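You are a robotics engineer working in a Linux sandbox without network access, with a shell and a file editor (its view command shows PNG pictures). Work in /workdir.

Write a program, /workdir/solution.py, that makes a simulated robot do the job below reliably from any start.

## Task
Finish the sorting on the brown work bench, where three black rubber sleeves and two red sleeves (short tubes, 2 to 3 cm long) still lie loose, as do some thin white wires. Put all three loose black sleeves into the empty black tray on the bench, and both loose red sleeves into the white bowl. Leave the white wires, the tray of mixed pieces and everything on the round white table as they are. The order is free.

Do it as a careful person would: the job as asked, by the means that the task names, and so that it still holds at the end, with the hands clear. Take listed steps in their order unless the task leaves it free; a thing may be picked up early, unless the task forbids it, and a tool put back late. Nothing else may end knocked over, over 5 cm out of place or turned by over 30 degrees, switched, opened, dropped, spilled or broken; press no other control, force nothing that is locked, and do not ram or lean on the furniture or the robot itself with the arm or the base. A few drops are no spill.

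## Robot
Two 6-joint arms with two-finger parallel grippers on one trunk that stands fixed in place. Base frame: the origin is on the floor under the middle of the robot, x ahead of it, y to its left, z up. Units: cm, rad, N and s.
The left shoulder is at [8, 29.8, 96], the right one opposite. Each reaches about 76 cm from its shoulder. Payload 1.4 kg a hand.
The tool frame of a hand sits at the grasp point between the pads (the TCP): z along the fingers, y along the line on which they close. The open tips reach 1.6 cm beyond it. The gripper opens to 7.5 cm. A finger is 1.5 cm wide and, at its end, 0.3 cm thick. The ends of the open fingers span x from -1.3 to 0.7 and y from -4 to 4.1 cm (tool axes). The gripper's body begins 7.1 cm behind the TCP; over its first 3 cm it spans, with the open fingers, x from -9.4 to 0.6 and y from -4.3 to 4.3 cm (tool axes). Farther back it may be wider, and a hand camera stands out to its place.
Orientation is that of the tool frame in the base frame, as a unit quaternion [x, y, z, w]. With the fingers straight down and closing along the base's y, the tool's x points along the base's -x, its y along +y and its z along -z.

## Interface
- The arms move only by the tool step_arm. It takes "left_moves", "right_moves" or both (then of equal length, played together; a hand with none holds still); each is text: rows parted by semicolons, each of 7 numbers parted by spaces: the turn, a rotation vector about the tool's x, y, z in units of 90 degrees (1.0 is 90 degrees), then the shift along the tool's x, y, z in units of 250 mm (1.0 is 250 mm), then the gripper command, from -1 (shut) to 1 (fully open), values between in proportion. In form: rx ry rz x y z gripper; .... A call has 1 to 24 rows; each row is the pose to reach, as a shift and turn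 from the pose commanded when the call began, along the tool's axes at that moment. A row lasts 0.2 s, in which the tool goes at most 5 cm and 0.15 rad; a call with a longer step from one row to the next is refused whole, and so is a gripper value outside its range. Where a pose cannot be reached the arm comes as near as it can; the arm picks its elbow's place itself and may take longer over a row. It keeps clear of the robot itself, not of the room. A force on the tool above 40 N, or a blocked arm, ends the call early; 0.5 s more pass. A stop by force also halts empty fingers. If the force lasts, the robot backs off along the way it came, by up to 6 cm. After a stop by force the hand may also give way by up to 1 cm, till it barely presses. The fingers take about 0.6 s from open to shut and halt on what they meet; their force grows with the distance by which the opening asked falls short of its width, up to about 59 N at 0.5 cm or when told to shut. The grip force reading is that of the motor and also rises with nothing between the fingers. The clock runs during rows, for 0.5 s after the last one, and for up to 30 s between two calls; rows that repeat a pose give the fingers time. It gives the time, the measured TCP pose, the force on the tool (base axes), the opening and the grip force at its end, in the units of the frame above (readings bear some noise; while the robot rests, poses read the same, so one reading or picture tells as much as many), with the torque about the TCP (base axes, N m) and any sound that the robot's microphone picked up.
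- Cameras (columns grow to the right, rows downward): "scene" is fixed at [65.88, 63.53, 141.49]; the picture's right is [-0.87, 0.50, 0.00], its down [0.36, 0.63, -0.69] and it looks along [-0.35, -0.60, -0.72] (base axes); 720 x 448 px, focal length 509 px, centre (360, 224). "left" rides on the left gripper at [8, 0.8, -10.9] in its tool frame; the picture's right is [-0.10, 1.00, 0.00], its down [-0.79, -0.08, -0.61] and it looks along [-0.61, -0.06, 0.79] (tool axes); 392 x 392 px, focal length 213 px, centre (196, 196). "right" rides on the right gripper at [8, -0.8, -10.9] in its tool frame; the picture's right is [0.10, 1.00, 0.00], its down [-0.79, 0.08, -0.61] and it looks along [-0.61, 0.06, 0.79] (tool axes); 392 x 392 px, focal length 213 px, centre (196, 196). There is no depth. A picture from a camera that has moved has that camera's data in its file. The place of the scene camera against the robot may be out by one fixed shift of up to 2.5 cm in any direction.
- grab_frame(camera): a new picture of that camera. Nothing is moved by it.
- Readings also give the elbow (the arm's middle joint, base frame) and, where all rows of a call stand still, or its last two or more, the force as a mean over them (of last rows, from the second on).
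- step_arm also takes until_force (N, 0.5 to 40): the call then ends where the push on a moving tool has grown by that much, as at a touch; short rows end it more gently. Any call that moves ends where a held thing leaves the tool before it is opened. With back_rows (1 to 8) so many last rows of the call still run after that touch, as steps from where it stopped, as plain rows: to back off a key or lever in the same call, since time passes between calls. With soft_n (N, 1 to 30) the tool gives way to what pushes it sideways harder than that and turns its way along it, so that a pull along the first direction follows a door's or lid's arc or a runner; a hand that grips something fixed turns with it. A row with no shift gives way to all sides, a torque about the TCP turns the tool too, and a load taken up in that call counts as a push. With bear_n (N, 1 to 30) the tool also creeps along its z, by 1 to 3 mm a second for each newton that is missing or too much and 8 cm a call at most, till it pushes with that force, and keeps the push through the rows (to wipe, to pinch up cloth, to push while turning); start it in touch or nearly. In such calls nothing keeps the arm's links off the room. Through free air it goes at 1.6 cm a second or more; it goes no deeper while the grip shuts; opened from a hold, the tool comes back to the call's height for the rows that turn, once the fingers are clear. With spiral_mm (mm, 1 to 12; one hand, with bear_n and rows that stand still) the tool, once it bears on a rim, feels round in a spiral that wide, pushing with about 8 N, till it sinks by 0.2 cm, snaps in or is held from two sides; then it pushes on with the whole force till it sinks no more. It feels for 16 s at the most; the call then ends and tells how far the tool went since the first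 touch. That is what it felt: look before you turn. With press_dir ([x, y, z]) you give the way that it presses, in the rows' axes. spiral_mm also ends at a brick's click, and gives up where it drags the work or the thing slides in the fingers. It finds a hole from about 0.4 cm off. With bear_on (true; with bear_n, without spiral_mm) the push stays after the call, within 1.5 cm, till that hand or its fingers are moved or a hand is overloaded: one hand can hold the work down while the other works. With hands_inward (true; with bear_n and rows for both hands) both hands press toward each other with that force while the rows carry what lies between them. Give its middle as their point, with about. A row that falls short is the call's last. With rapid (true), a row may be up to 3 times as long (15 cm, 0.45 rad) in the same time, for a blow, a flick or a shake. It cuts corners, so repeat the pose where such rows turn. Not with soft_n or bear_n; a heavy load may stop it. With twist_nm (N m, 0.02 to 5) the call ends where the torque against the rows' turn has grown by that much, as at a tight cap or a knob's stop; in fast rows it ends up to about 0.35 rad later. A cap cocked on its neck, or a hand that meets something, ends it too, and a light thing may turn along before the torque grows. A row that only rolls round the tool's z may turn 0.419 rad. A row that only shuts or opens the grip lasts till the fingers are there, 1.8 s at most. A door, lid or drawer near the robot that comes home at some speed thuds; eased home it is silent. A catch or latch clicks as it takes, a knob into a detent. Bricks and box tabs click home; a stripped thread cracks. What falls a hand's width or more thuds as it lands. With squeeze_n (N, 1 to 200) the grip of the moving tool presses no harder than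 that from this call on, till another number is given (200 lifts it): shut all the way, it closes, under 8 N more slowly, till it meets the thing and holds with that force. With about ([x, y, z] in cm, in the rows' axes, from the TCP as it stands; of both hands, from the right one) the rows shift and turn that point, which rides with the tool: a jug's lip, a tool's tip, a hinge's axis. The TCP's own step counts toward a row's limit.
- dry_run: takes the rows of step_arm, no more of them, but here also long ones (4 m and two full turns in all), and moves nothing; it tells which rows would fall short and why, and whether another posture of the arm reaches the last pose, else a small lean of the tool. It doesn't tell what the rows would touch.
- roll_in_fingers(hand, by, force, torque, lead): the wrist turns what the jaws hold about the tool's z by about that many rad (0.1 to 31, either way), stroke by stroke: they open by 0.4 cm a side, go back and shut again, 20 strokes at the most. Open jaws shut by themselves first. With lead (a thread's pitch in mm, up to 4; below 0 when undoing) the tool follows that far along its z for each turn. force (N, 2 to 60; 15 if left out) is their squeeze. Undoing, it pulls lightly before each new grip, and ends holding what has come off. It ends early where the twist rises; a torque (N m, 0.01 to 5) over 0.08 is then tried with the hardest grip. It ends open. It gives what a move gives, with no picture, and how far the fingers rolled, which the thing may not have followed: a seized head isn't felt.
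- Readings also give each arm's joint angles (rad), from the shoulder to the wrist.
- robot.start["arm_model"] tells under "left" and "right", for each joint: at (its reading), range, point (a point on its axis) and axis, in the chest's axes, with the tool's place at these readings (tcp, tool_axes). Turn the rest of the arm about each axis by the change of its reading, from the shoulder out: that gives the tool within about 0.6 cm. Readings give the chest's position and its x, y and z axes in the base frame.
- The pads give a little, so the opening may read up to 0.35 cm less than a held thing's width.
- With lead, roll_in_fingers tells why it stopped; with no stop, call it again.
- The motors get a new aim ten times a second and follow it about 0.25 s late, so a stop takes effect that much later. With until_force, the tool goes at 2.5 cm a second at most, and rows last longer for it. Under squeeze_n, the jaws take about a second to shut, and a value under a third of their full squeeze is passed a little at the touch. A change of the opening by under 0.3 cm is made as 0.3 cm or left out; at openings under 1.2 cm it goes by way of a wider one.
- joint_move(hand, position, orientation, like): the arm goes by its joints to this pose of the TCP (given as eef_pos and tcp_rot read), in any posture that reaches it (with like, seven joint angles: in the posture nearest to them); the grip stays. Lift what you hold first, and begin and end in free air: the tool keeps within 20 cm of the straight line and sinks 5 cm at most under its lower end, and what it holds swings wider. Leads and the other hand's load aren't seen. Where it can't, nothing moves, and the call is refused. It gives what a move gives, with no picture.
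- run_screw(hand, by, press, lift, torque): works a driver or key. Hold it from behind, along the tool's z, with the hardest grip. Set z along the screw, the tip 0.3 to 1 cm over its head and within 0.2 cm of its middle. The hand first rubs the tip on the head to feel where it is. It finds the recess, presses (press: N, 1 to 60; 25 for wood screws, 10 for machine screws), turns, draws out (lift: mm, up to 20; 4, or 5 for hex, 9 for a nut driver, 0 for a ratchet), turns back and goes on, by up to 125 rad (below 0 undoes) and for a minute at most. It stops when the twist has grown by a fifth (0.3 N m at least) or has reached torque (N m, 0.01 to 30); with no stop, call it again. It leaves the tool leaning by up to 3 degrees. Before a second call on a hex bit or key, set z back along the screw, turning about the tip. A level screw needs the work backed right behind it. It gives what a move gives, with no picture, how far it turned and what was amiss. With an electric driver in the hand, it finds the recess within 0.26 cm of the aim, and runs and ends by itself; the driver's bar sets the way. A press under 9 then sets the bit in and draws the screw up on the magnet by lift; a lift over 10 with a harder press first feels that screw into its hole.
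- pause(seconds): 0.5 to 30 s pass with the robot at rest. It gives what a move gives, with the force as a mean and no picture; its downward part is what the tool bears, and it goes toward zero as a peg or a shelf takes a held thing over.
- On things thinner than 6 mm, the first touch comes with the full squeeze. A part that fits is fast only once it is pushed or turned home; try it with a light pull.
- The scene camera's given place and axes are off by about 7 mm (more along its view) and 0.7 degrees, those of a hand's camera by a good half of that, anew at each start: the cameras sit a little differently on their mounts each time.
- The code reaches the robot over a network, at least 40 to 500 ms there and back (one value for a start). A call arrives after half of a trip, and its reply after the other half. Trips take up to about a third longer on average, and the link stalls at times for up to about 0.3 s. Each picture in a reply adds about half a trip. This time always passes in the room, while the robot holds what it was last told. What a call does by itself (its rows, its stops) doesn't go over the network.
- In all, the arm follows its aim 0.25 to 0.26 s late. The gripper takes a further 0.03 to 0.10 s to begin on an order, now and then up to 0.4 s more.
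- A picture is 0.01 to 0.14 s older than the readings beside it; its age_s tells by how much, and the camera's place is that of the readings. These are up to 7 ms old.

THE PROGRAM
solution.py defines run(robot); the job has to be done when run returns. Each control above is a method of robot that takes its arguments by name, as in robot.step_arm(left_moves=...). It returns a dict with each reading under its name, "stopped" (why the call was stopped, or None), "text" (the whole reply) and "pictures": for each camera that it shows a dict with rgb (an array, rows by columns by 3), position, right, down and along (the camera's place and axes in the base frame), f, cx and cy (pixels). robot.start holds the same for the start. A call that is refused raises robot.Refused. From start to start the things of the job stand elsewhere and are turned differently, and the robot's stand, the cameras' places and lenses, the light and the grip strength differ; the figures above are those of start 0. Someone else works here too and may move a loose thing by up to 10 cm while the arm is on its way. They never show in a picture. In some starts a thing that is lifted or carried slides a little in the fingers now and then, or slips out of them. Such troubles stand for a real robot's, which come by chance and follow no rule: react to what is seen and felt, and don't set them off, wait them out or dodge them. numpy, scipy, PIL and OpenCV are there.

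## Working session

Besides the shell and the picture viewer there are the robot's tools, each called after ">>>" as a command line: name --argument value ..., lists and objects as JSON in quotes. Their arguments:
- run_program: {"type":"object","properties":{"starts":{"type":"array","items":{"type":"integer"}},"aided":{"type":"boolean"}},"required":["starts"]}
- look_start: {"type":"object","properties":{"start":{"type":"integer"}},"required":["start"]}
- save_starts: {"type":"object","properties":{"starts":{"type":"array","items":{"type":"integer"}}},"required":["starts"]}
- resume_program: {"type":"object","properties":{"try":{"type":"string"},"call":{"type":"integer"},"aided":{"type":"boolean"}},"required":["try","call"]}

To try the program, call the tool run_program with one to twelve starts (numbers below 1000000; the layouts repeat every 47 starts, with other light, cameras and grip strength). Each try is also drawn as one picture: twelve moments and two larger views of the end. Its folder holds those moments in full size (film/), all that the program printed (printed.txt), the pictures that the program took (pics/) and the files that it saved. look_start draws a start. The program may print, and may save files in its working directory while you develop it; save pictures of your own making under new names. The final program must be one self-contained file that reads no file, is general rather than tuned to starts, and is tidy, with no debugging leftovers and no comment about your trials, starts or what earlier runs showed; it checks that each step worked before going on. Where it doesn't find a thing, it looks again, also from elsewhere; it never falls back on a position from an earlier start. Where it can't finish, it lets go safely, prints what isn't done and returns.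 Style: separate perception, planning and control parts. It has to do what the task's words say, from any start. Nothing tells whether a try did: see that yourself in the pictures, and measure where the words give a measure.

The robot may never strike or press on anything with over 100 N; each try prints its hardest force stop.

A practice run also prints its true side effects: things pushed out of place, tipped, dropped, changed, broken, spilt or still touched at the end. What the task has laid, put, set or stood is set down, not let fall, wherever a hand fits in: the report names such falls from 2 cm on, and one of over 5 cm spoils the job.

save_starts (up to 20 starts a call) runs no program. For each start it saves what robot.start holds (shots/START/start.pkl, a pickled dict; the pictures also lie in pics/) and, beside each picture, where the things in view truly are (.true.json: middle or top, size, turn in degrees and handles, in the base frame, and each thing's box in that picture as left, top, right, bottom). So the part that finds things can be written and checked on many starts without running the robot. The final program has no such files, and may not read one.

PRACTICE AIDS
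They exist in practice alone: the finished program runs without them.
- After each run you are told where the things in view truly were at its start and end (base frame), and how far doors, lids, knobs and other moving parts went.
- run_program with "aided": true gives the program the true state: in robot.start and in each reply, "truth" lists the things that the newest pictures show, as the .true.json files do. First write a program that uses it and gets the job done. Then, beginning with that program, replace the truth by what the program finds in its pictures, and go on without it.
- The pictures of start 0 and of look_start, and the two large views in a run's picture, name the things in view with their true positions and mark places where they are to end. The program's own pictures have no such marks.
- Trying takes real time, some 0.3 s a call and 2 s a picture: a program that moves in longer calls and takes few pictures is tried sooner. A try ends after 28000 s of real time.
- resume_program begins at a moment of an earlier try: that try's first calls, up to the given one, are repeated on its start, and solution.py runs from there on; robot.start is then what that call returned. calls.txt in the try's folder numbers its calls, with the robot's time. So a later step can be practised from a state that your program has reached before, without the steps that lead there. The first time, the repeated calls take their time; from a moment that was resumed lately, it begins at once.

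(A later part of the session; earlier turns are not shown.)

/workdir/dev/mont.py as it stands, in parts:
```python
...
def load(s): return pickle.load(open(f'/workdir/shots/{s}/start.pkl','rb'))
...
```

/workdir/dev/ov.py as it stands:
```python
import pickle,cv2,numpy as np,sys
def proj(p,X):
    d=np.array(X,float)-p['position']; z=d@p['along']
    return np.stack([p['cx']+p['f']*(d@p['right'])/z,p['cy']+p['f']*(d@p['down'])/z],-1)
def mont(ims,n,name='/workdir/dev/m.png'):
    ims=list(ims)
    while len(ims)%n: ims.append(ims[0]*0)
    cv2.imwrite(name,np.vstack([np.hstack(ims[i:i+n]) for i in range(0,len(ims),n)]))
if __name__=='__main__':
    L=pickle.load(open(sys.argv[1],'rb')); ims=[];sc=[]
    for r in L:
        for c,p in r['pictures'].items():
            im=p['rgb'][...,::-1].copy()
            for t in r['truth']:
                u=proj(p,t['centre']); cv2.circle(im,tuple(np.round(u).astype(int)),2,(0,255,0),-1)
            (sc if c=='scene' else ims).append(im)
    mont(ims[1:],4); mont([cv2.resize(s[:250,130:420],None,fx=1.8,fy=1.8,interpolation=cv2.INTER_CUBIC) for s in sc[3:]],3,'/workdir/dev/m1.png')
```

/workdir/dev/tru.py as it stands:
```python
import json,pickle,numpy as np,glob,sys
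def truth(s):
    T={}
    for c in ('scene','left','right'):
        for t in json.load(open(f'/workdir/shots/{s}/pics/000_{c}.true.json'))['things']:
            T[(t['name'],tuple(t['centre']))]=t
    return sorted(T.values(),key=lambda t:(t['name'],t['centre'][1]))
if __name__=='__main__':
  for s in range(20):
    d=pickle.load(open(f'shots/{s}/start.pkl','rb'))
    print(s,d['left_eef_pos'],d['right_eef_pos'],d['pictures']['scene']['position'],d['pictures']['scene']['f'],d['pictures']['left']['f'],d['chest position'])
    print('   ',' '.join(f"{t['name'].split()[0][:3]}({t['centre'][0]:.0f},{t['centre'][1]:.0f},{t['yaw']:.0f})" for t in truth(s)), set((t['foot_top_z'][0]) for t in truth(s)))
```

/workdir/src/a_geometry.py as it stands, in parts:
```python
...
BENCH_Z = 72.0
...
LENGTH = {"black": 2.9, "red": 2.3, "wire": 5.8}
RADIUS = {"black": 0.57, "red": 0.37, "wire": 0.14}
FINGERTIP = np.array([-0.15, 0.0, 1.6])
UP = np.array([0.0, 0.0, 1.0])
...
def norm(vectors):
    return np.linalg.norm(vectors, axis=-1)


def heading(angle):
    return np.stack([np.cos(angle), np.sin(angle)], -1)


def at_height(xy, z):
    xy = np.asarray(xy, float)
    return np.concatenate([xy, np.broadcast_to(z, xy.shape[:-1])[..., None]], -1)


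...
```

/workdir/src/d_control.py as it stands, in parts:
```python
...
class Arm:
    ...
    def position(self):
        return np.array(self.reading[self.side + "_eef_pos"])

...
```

View /workdir/dev/m.png

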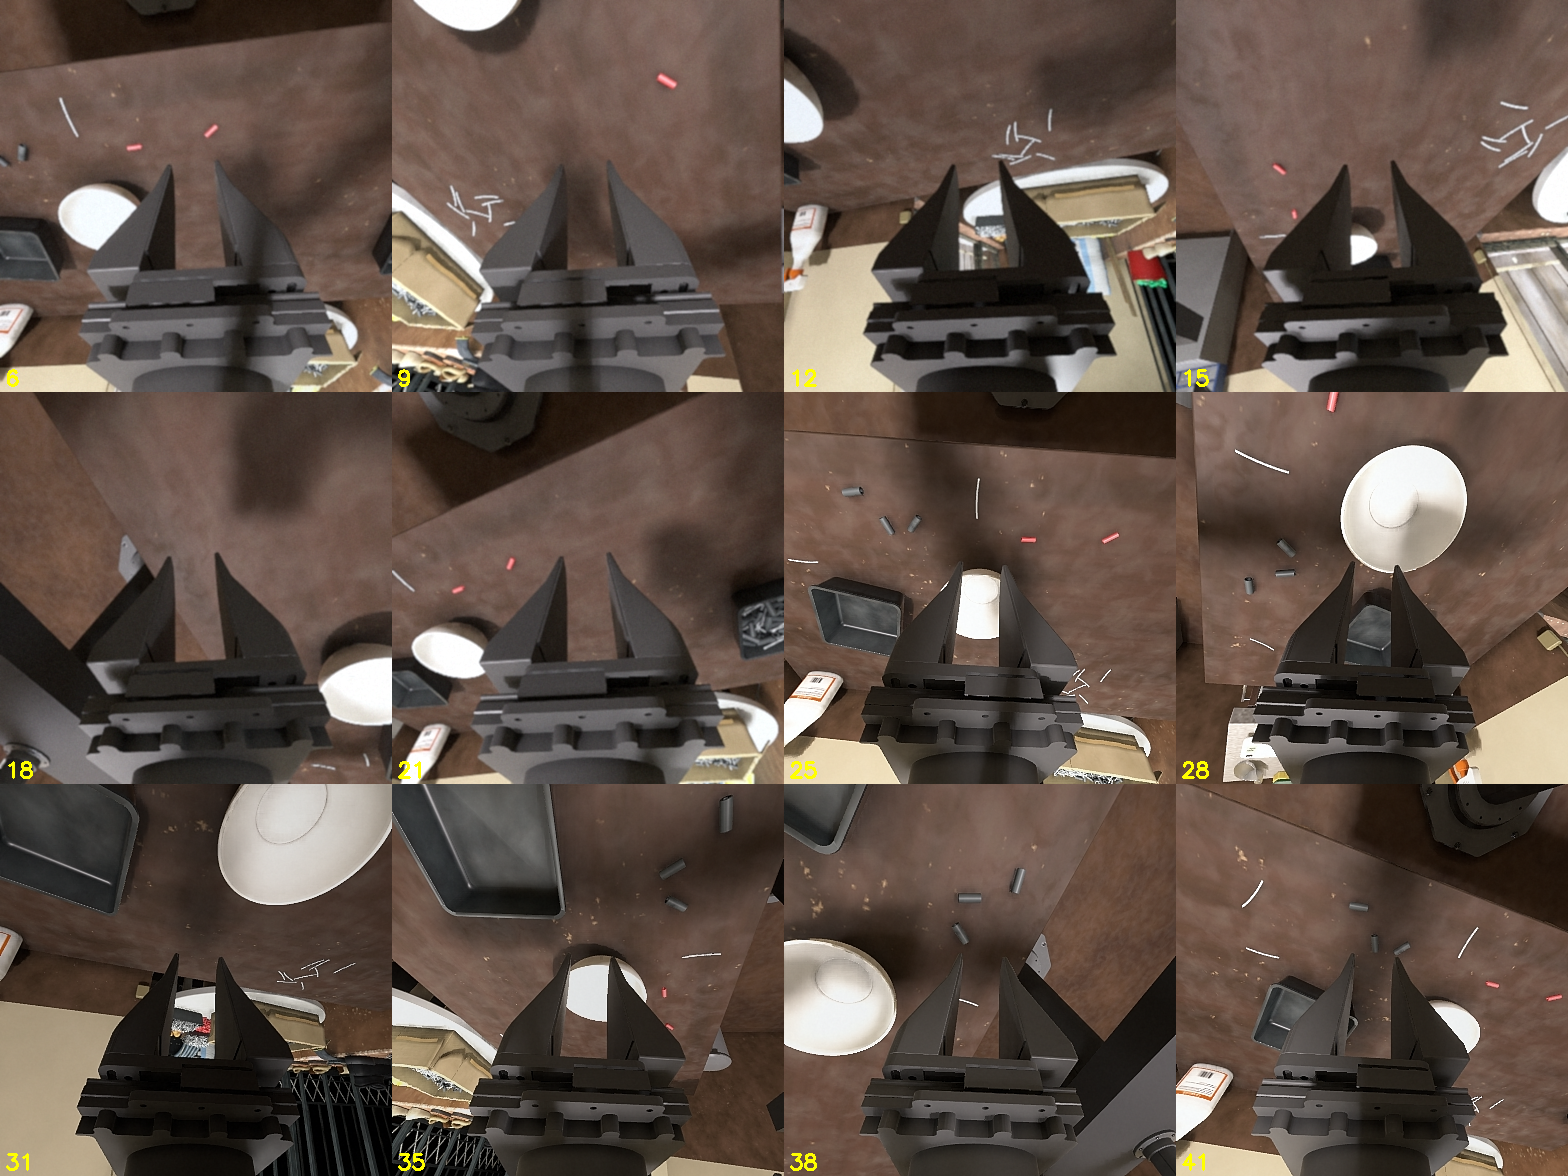

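```bash
cd /workdir; cat >> src/a_geometry.py <<'E'
def gripper_blocks(opening):
    """The fingers and their rail as blocks of 2 x 2 x 2 corners, in the tool frame."""
    finger = [(1.6, -0.8, 0.5, 0.25), (0.4, -1.4, 0.5, 0.45), (-1.2, -3.0, 0.55, 0.75),
              (-4.2, -5.8, 0.6, 2.0), (-6.0, -9.2, 0.6, 2.7), (-7.1, -9.4, 0.6, 2.7)]
    stacks = [[(z, back, front, side * opening / 2, side * (opening / 2 + thickness))
               for z, back, front, thickness in finger] for side in (-1, 1)]
    stacks.append([(z, -9.4, 0.6, -4.4, 4.4) for z in (-7.1, -10.0)])
    return np.array([[[[(x, y, z) for y in sides] for x in (back, front)]
                      for z, back, front, *sides in pair]
                     for stack in stacks for pair in zip(stack, stack[1:])])


@dataclass(frozen=True)
class VesselShape:
    """An open vessel whose rim is a rounded square; one with no straight part is round."""
    straight: float
    corner: float
    profile: tuple

    @property
    def height(self):
        return self.profile[-1][1]

    def outside(self, local):
        """Distance beyond the rim of points in the vessel's own plan; negative inside."""
        excess = np.abs(local) - self.straight
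        return norm(np.maximum(excess, 0)) + np.minimum(excess.max(-1), 0) - self.corner

    def surface(self, outside):
        """Height of the vessel's upper surface over the bench."""
        return np.interp(outside, *zip(*self.profile), right=0)

    def outline(self, grow=0.0):
        arc = self.straight + (self.corner + grow) * heading(np.linspace(0, np.pi / 2, 12))
        quarter = np.vstack([arc[0] * [1, 0], arc, arc[-1] * [0, 1]]) @ [1, 1j]
        run = np.concatenate([[0], np.cumsum(np.abs(np.diff(quarter)))])
        quarter = np.interp((np.arange(14) + 0.5) / 14 * run[-1], run, quarter)
        points = np.concatenate([quarter * 1j ** k for k in range(4)])
        return np.column_stack([points.real, points.imag])


VESSELS = {
    "bowl": VesselShape(0.0, 7.5, ((-4.5, 0.9), (-3.0, 1.8), (-1.8, 3.2), (-0.9, 5.0),
                                   (-0.4, 6.8), (0.0, 6.8))),
    "tray": VesselShape(6.9, 1.2, ((-1.5, 0.4), (-0.6, 5.5), (0.0, 5.5))),
}


def sighted_height(kind):
    """Height of the point by which a thing is located: a sleeve's middle, a rim's centre."""
    return BENCH_Z + (VESSELS[kind].height if kind in VESSELS else RADIUS[kind])


def placed(plan, poses, z):
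    """Points of a plan, laid at poses (x, y, yaw) and at a height."""
    points = plan @ [1, 1j] * np.exp(1j * poses[..., 2:]) + poses[..., :1] + 1j * poses[..., 1:2]
    return at_height(np.stack([points.real, points.imag], -1), z)


def grid(*axes):
    return np.stack(np.meshgrid(*axes, indexing="ij"), -1).reshape(-1, len(axes))


E
sed -i 's/^FINGERTIP = /WORK_AREA = np.array([[26.0, -56.0], [92.0, 56.0]])\nFINGERTIP = /' src/a_geometry.py
cat > src/b1_detect.py <<'E'
# ---------------------------------------------------------------------------------------------
# Perception: finding things in one picture
# ---------------------------------------------------------------------------------------------

@dataclass
class Camera:
    position: np.ndarray
    axes: np.ndarray
    focal: float
    centre: np.ndarray

    def depth(self, points):
        return (points - self.position) @ self.axes[:, 2]

    def project(self, points):
        local = (points - self.position[..., None, :]) @ self.axes
        return local[..., :2] / np.maximum(local[..., 2:], 0.5) * self.focal + self.centre

    def on_plane(self, pixels, z):
        rays = at_height((pixels - self.centre) / self.focal, 1.0) @ self.axes.T
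        return self.position + rays * (z - self.position[2]) / np.minimum(rays[..., 2:], -1e-3)


@dataclass
class Sighting:
    kind: str
    pixel: np.ndarray
    yaw: float
    score: float


def in_work_area(points):
    return ((points[..., :2] > WORK_AREA[0]) & (points[..., :2] < WORK_AREA[1])).all(-1)


def climb(score, poses, steps):
    """Refine the best of some poses (x, y, yaw) on ever finer grids."""
    for step in steps:
        best = poses[score(poses, step[0]).argmax()]
        poses = best + grid(*[np.arange(-2, 3)] * 3) * [step[0], step[0], step[1]] / 2
    scores = score(poses, steps[-1][0])
    return poses[scores.argmax()], scores.max()


class Picture:
    """A camera frame, with a mask of the parts in which the bench is not hidden."""

    def __init__(self, rgb, camera):
        self.camera = camera
        colour = cv2.GaussianBlur(np.asarray(rgb, np.float32), (0, 0), 0.8) + 6
        self.red, self.green, self.blue = colour.transpose(2, 0, 1)
        self.warmth = np.log(2 * self.red / (self.green + self.blue))
        self.light = np.log(self.blue)
        self.free = np.ones(self.light.shape, np.uint8)

    def hide_solid(self, corners, margin):
        corners = corners[self.camera.depth(corners) > 1]
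        if len(corners):
            hull = cv2.convexHull(self.camera.project(corners).round().astype(np.int32))
            cv2.fillConvexPoly(self.free, hull, 0)
            cv2.polylines(self.free, [hull], True, 0, 2 * margin)

    def sample(self, image, points):
        pixels = self.camera.project(points)
        return map_coordinates(image, [pixels[..., 1], pixels[..., 0]], np.float32, order=1)

    def shows(self, points):
        """Whether a sleeve at each of the points would be plain to see."""
        around = points[:, None] + at_height(grid([-1.5, 0, 1.5], [-1.5, 0, 1.5]), 0.0)
        rays = self.camera.position - points
        return ((self.sample(self.free, around).min(-1) > 0.9) & (rays[:, 2] > 0.4 * norm(rays))
                & (self.camera.focal > 3.8 * self.camera.depth(points)))

    def _sighting(self, kind, pose, score):
        pixel = self.camera.project(at_height([pose[:2]], sighted_height(kind)))[0]
        return Sighting(kind, pixel, pose[2], score)

    def find_vessel(self, kind, near=None):
        """Fit a rim: the bowl is brighter than the bench, the tray greyer and smooth inside."""
        shape, z = VESSELS[kind], sighted_height(kind)
        feature = self.light / 0.4 if kind == "bowl" else -self.warmth / 0.12
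        rough = np.abs(self.light - cv2.medianBlur(self.light, 5)) > 0.07
        unlike = (rough | (self.warmth > np.median(self.warmth[self.free > 0]) + 0.05)) * 1.0
        middle = grid(np.linspace(-4.5, 4.5, 8), np.linspace(-4.5, 4.5, 8))

        def score(poses, reach):
            inner, outer = (placed(shape.outline(d), poses, z) for d in (-reach, reach))
            seen = self.sample(self.free, inner) * self.sample(self.free, outer)
            edge = np.tanh(self.sample(feature, inner) - self.sample(feature, outer))
            clutter = self.sample(unlike * self.free, placed(middle, poses, z)).mean(-1)
            return (edge * seen).mean(-1) / np.maximum(seen.mean(-1), 0.7) - clutter

        low, high = WORK_AREA + [[10, 0], [0, 0]] if near is None else (near - 14, near + 14)
        poses = grid(np.arange(low[0], high[0], 1.4), np.arange(low[1], high[1], 1.4),
                     np.arange(0, np.pi / 2, 0.175) if shape.straight else [0])
        pose, quality = climb(score, poses, [(1.1, 0.14), (0.6, 0.07), (0.35, 0.035), (0.3, 0.02)])
        return self._sighting(kind, pose, quality), pose

    def hide_vessel(self, kind, pose):
        shape = VESSELS[kind]
        levels = [(shape.profile[0][0] + 1, 0), (-0.5, shape.height / 2), (0.2, shape.height)]
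        self.hide_solid(np.vstack([placed(shape.outline(grow), pose, BENCH_Z + height)
                                   for grow, height in levels]), 1)

    def find_small_things(self):
        """Sightings of sleeves and of single wires, and the pixels of all wires."""
        rows, columns = np.indices(self.free.shape)
        bench = in_work_area(self.camera.on_plane(np.dstack([columns, rows]), BENCH_Z))
        bench &= self.free > 0
        if not bench.any():
            return [], np.zeros((0, 2))

        def contrast(image, resolution):
            offset = (image - np.median(image[bench])) / resolution
            levels = np.clip(offset * self.free + 128.5, 0, 255).astype(np.uint8)
            return (offset + 128 - cv2.medianBlur(levels, 51)) * resolution

        grey, bright = -contrast(self.warmth, 0.005), contrast(self.light, 0.015)
        redness = (self.red - 1.8 * self.green + 0.8 * self.blue) / np.exp(self.light - bright)
        red = np.clip((contrast(redness, 0.01) - 0.15) / 0.4, 0, 1)
        black = np.clip((grey - 0.05) / 0.14, 0, 1)
        white = np.clip((bright - 0.5) / 0.3, 0, 1)
        wires, litter = self._find_wires((bright > 0.45) & (grey > 0.08) & bench)
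        return (self._find_sleeves("black", black * (1 - white), black, bench)
                + self._find_sleeves("red", red, np.maximum(red, white), bench) + wires), litter

    def _silhouette(self, kind, poses, along, across, margin):
        """Points on the silhouettes of lying sleeves, given as fractions of their half sizes."""
        centres = at_height(poses[:, :2], sighted_height(kind))
        axes = at_height(heading(poses[:, 2]), 0.0)
        sight = centres - self.camera.position
        sight /= norm(sight)[:, None]
        side = np.cross(axes, sight)
        sine = norm(side)[:, None]
        side /= sine
        bulge = RADIUS[kind] * np.sqrt(np.abs(1 - sine ** 2) * (1 - across ** 2))
        lengthwise = along * (LENGTH[kind] / 2 * sine + bulge + margin)
        return (centres[:, None] + lengthwise[..., None] * np.cross(sight, side)[:, None]
                + (across * (RADIUS[kind] + margin))[:, None] * side[:, None])

    def _find_sleeves(self, kind, colour, not_bench, bench):
        inside = grid(np.linspace(-0.88, 0.88, 7), [-0.75, -0.25, 0.25, 0.75]).T
        spread = np.linspace(-0.75, 0.75, 5)
        around = np.vstack([grid([-1, 1], spread, [0.12, 0.3, 0.55]),
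                            grid(spread, [-1, 1], [0.12, 0.3, 0.55])]).T
        colour, not_bench = colour * self.free, np.where(self.free, not_bench, 0.4)

        def score(poses, _):
            return (self.sample(colour, self._silhouette(kind, poses, *inside, 0)).mean(-1)
                    - self.sample(not_bench, self._silhouette(kind, poses, *around)).mean(-1))

        blobs = cv2.GaussianBlur(colour, (0, 0), 2) - cv2.GaussianBlur(not_bench, (0, 0), 14)
        peaks = (blobs == cv2.dilate(blobs, np.ones((11, 11)))) & (blobs > 0.3) & bench
        seeds = np.argwhere(peaks)[np.argsort(-blobs[peaks])[:40], ::-1]
        nearby = grid(np.arange(-1.2, 1.3, 0.4), np.arange(-1.2, 1.3, 0.4), np.arange(0, 3.1, 0.39))
        fits = [climb(score, nearby + [x, y, 0], [(0.35, 0.35), (0.16, 0.16), (0.06, 0.06)])
                for x, y, _ in self.camera.on_plane(seeds, sighted_height(kind))]
        kept = []
        for pose, quality in sorted(fits, key=lambda fit: -fit[1]):
            if quality > MIN_SLEEVE and all(norm(pose[:2] - other[:2]) > 1.5 for other, _ in kept):
                kept.append((pose, quality))
        return [self._sighting(kind, pose, quality) for pose, quality in kept]

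    def _find_wires(self, mask):
        count, labels, stats, _ = cv2.connectedComponentsWithStats(mask.astype(np.uint8))
        thickness = cv2.distanceTransform(mask.astype(np.uint8), cv2.DIST_L2, 3)
        wires, litter = [], [np.zeros((0, 2))]
        for label in np.flatnonzero(stats[1:count, cv2.CC_STAT_AREA] > 12) + 1:
            blob = labels == label
            pixels = np.argwhere(blob)[:, ::-1]
            points = self.camera.on_plane(pixels, sighted_height("wire"))
            middle = points.mean(0)
            axes = np.linalg.eigh(np.cov(points[:, :2].T))[1]
            local = (points - middle)[:, :2] @ axes
            width, length = np.ptp(local, axis=0)
            radius = (thickness[blob].max() - 1) * self.camera.depth(middle) / self.camera.focal
            if length < 3.5 or radius > 0.4:
                continue
            litter.append(pixels[::3])
            if abs(length - LENGTH["wire"]) < 0.7 and width < 1.3 and self.shows(points).all():
                centre = middle[:2] + axes[:, 1] * (local[:, 1].min() + length / 2)
                wires.append(self._sighting("wire", [*centre, 0.0], 1.0))
        return wires, np.vstack(litter)


MIN_SLEEVE=0.5
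E
cat > dev/p1.py <<'E'
import sys,pickle,time; sys.path.insert(0,'dev')
from ov import mont
from tru import truth
exec(open('src/a_geometry.py').read()+open('src/b1_detect.py').read())
np.set_printoptions(precision=2,suppress=True,linewidth=200)
MIN_SLEEVE=.3
for s in range(20):
    p=pickle.load(open(f'shots/{s}/start.pkl','rb'))['pictures']['scene']
    cam=Camera(p['position'],np.stack([p['right'],p['down'],p['along']],1),p['f'],np.array([p['cx'],p['cy']])-.5)
    t=time.time(); P=Picture(p['rgb'],cam); T=truth(s); o=f'{s}: '
    for k,n in (('bowl','cereal bowl'),('tray','spare tray')):
        si,pose=P.find_vessel(k); P.hide_vessel(k,pose); tt=[x for x in T if x['name']==n][0]
        o+=f"{k} {si.score:.2f} {(pose[:2]-tt['centre'][:2]).round(1)} "
    o+=f"yaw {(np.degrees(pose[2])-tt['yaw']+45)%90-45:.0f} | "
    S,lit=P.find_small_things(); dt=time.time()-t
    for k in ('bowl','tray'):
        si,pose=P.find_vessel(k); o+=f"2nd {si.score:.2f} {pose[:2].round()} "
    for x in S:
        xy=cam.on_plane(x.pixel,sighted_height(x.kind)); d=min([norm(xy-t['centre']) for t in T if x.kind in t['name']]+[99])
        o+=f" {x.kind[0]}{x.score:.2f}"+('' if d<4.5 else f"!{xy[:2].round()}") if x.kind!='wire' else ' w'
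    print(o,f'{dt:.1f}s')
E
python3 dev/p1.py
```

```text
0: bowl 0.66 [1.3 0.5] tray 0.53 [1.7 0.4] yaw -1 | 2nd 0.25 [ 54. -54.] 2nd 0.67 [54.  2.]  b0.76 b0.72 b0.68 b0.59![32. 22.] b0.57![32. 42.] b0.48![44. -8.] b0.45![46.  7.] b0.37![ 28. -23.] b0.34![ 60. -12.] b0.33![ 45. -20.] r0.79 r0.76 w w w 0.9s
1: bowl 0.89 [-1.   0.4] tray 0.61 [-0.4 -0.4] yaw 1 | 2nd 0.24 [65. 30.] 2nd 0.67 [58.  1.]  b0.79 b0.79 b0.68 b0.56![30. -4.] b0.56![78. 48.] b0.55![ 30. -27.] b0.51![62. 48.] b0.45![49. -6.] b0.40![ 29. -20.] b0.38![49. 10.] b0.33![49. -2.] b0.32![49.  2.] b0.30![30. 47.] b0.30![49.  4.] r0.69 r0.63 w w w w w w 0.7s
2: bowl 0.90 [-1.6 -2. ] tray 0.59 [-1.  -1.5] yaw 0 | 2nd 0.15 [51.  3.] 2nd 0.32 [ 61. -17.]  b0.82 b0.81 b0.77 b0.58![ 51. -22.] b0.56![28.  7.] b0.51![29. 27.] b0.48![ 58. -36.] b0.47![29.  6.] b0.43![ 53. -27.] b0.35![ 55. -32.] b0.34![27. 19.] b0.32 b0.30![ 46. -38.] r0.82 r0.75 w w 0.7s
3: bowl 0.87 [-0.4 -2.3] tray 0.46 [ 0.5 -1.9] yaw -0 | 2nd 0.11 [43. 22.] 2nd 0.60 [ 63. -37.]  b0.76 b0.74 b0.71 b0.46![ 30. -55.] b0.34![ 42. -48.] b0.30![ 51. -47.] r0.77 r0.67 w 0.7s
4: bowl 0.79 [-0.6 -2.9] tray 0.54 [-0.  -4.5] yaw 0 | 2nd 0.28 [52. 18.] 2nd 0.39 [ 68. -19.]  b0.86 b0.78 b0.75 b0.57![ 60. -13.] b0.43![ 54. -25.] b0.43![ 36. -36.] b0.39![ 56. -21.] r0.87 r0.81 w 0.7s
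5: bowl 0.96 [0.4 2.6] tray 0.58 [0.3 3.1] yaw -0 | 2nd 0.19 [75. 11.] 2nd 0.24 [ 91. -44.]  b0.77 b0.73 b0.63 b0.62![60. 53.] b0.33![32.  9.] r0.73 r0.71 w w 0.8s
6: bowl 0.92 [-0.7  2. ] tray 0.56 [-1.1  2.1] yaw -1 | 2nd 0.21 [47. -2.] 2nd 0.24 [47. 26.]  b0.83 b0.82 b0.75 b0.52![30.  9.] b0.36![ 30. -46.] r0.85 r0.84 w w w 0.7s
7: bowl 0.98 [ 0.4 -1. ] tray 0.70 [ 0.7 -0.6] yaw -1 | 2nd 0.20 [49. 11.] 2nd 0.20 [77. 54.]  b0.78 b0.73 b0.72 b0.66![83. 49.] b0.57![68. 48.] b0.41![35. -2.] r0.74 r0.72 w w w 0.7s
8: bowl 0.90 [ 0.9 -3.4] tray 0.57 [ 1.4 -4.5] yaw 1 | 2nd 0.26 [82.  5.] 2nd 0.36 [ 66. -13.]  b0.85 b0.81 b0.76 b0.73![ 91. -12.] b0.45![59. -8.] b0.37![ 54. -22.] b0.36![ 55. -21.] b0.34![ 92. -16.] b0.32![ 82. -46.] r0.73 r0.72 w w 0.7s
9: bowl 0.89 [-0.3  0.6] tray 0.54 [0.9 0.1] yaw 1 | 2nd 0.21 [44. -1.] 2nd 0.66 [ 66. -27.]  b0.82 b0.81 b0.77 b0.54![61. 48.] b0.36![ 62. -39.] b0.36![27.  1.] b0.35![ 31. -12.] r0.77 r0.68 w w w w 0.8s
10: bowl 0.88 [-1.9 -0.9] tray 0.62 [-1.7 -1.8] yaw 1 | 2nd 0.51 [34. 56.] 2nd 0.68 [70. -8.]  b0.87 b0.86 b0.72 b0.57![ 29. -37.] b0.53![ 34. -15.] b0.44![73.  6.] b0.41![68. 54.] b0.40![59. -1.] b0.33![ 33. -37.] b0.32![34. 38.] r0.76 w w w w w 0.8s
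11: bowl 0.83 [-2.8 -2. ] tray 0.47 [-1.4 -1.4] yaw 0 | 2nd 0.22 [52.  7.] 2nd 0.59 [ 66. -10.]  b0.76 b0.74 b0.61![68. 41.] b0.45 b0.45 b0.34![38. 16.] r0.78 r0.71 w w 0.7s
12: bowl 0.98 [-0.4  2.3] tray 0.63 [-0.1  2.4] yaw -0 | 2nd 0.26 [49. 17.] 2nd 0.20 [46. 20.]  b0.83 b0.79 b0.75 b0.47![ 35. -47.] b0.46![36. 23.] r0.86 r0.82 w w w 0.7s
13: bowl 0.93 [0.6 1.5] tray 0.57 [1.3 1.5] yaw 0 | 2nd 0.23 [90.  2.] 2nd 0.65 [ 80. -15.]  b0.79 b0.77 b0.76 b0.55![62. 53.] b0.44![30.  6.] b0.38![77. 53.] r0.70 r0.66 w w w 0.8s
14: bowl 0.91 [-2.3 -0.3] tray 0.51 [-2.  -1.4] yaw 0 | 2nd 0.21 [50. 19.] 2nd 0.17 [75.  7.]  b0.78 b0.72 b0.57![62. 49.] b0.47![ 34. -55.] b0.43 b0.38![59. -5.] b0.38![34.  3.] b0.36![78. 48.] b0.34![ 45. -21.] b0.31![90. 21.] r0.82 r0.69 w w w w w 0.8s
15: bowl 0.96 [-2.1 -0.2] tray 0.60 [-2.8 -0.7] yaw 0 | 2nd 0.21 [76. -2.] 2nd 0.36 [ 64. -21.]  b0.81 b0.77 b0.75 b0.50![ 74. -25.] b0.47![ 28. -50.] r0.80 r0.78 w w 0.7s
16: bowl 0.91 [ 0.5 -1.7] tray 0.57 [ 1.1 -1.6] yaw -1 | 2nd 0.19 [ 56. -56.] 2nd 0.22 [ 72. -22.]  b0.81 b0.76 b0.73 b0.45![28. 21.] b0.36![33. 26.] b0.36![ 66. -32.] b0.31![43.  6.] r0.81 r0.65 w w w w w w 0.8s
17: bowl 0.99 [-0.7 -1. ] tray 0.63 [-0.7 -1. ] yaw 1 | 2nd 0.19 [ 35. -52.] 2nd 0.16 [84. 42.]  b0.86 b0.81 b0.79 b0.51![ 89. -21.] b0.46![ 74. -38.] b0.31![ 78. -52.] r0.86 r0.86 w w w w w w w 0.7s
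18: bowl 0.94 [-1.2  2. ] tray 0.57 [-0.9  2.2] yaw -1 | 2nd 0.22 [ 67. -47.] 2nd 0.28 [ 58. -54.]  b0.73 b0.73 b0.70 b0.31![41. 16.] r0.78 r0.65 w w w w w 0.7s
19: bowl 0.98 [ 0.2 -1.8] tray 0.62 [ 1.  -1.4] yaw -1 | 2nd 0.21 [48.  2.] 2nd 0.68 [ 72. -23.]  b0.80 b0.79 b0.79 b0.58![36.  1.] b0.58![35. 24.] b0.50![33. 24.] b0.42![ 63. -19.] b0.40![ 64. -34.] r0.84 r0.83 w w 0.7s
```

```bash
cd /workdir; cat > dev/p2.py <<'E'
import sys,pickle,time; sys.path.insert(0,'dev')
from ov import mont
exec(open('src/a_geometry.py').read()+open('src/b1_detect.py').read())
ims=[]
for s in (0,11,13):
    p=pickle.load(open(f'shots/{s}/start.pkl','rb'))['pictures']['scene']
    cam=Camera(p['position'],np.stack([p['right'],p['down'],p['along']],1),p['f'],np.array([p['cx'],p['cy']])-.5)
    P=Picture(p['rgb'],cam)
    for k in ('bowl','tray'): si,pose=P.find_vessel(k); P.hide_vessel(k,pose)
    o=np.round(si.pixel).astype(int)-75
    crop=lambda im:cv2.resize(im[o[1]:o[1]+150,o[0]:o[0]+150],(450,450),interpolation=cv2.INTER_CUBIC)
    g=lambda x:cv2.cvtColor(np.clip(x,0,255).astype(np.uint8),cv2.COLOR_GRAY2BGR)
    row=[crop(p['rgb'][...,::-1]),crop(g(P.warmth*400+80)),crop(g(P.free*150.+100*(np.abs(P.light-cv2.medianBlur(P.light,5))>.07)))]
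    for im in row:
        for u in cam.project(placed(VESSELS[k].outline(),pose,77.5)): cv2.circle(im,tuple(np.round((u-o+.5)*3-.5).astype(int)),1,(0,255,0),-1)
    ims+=row
mont(ims,3)
E
python3 dev/p2.py
```

```text
(no output)
```

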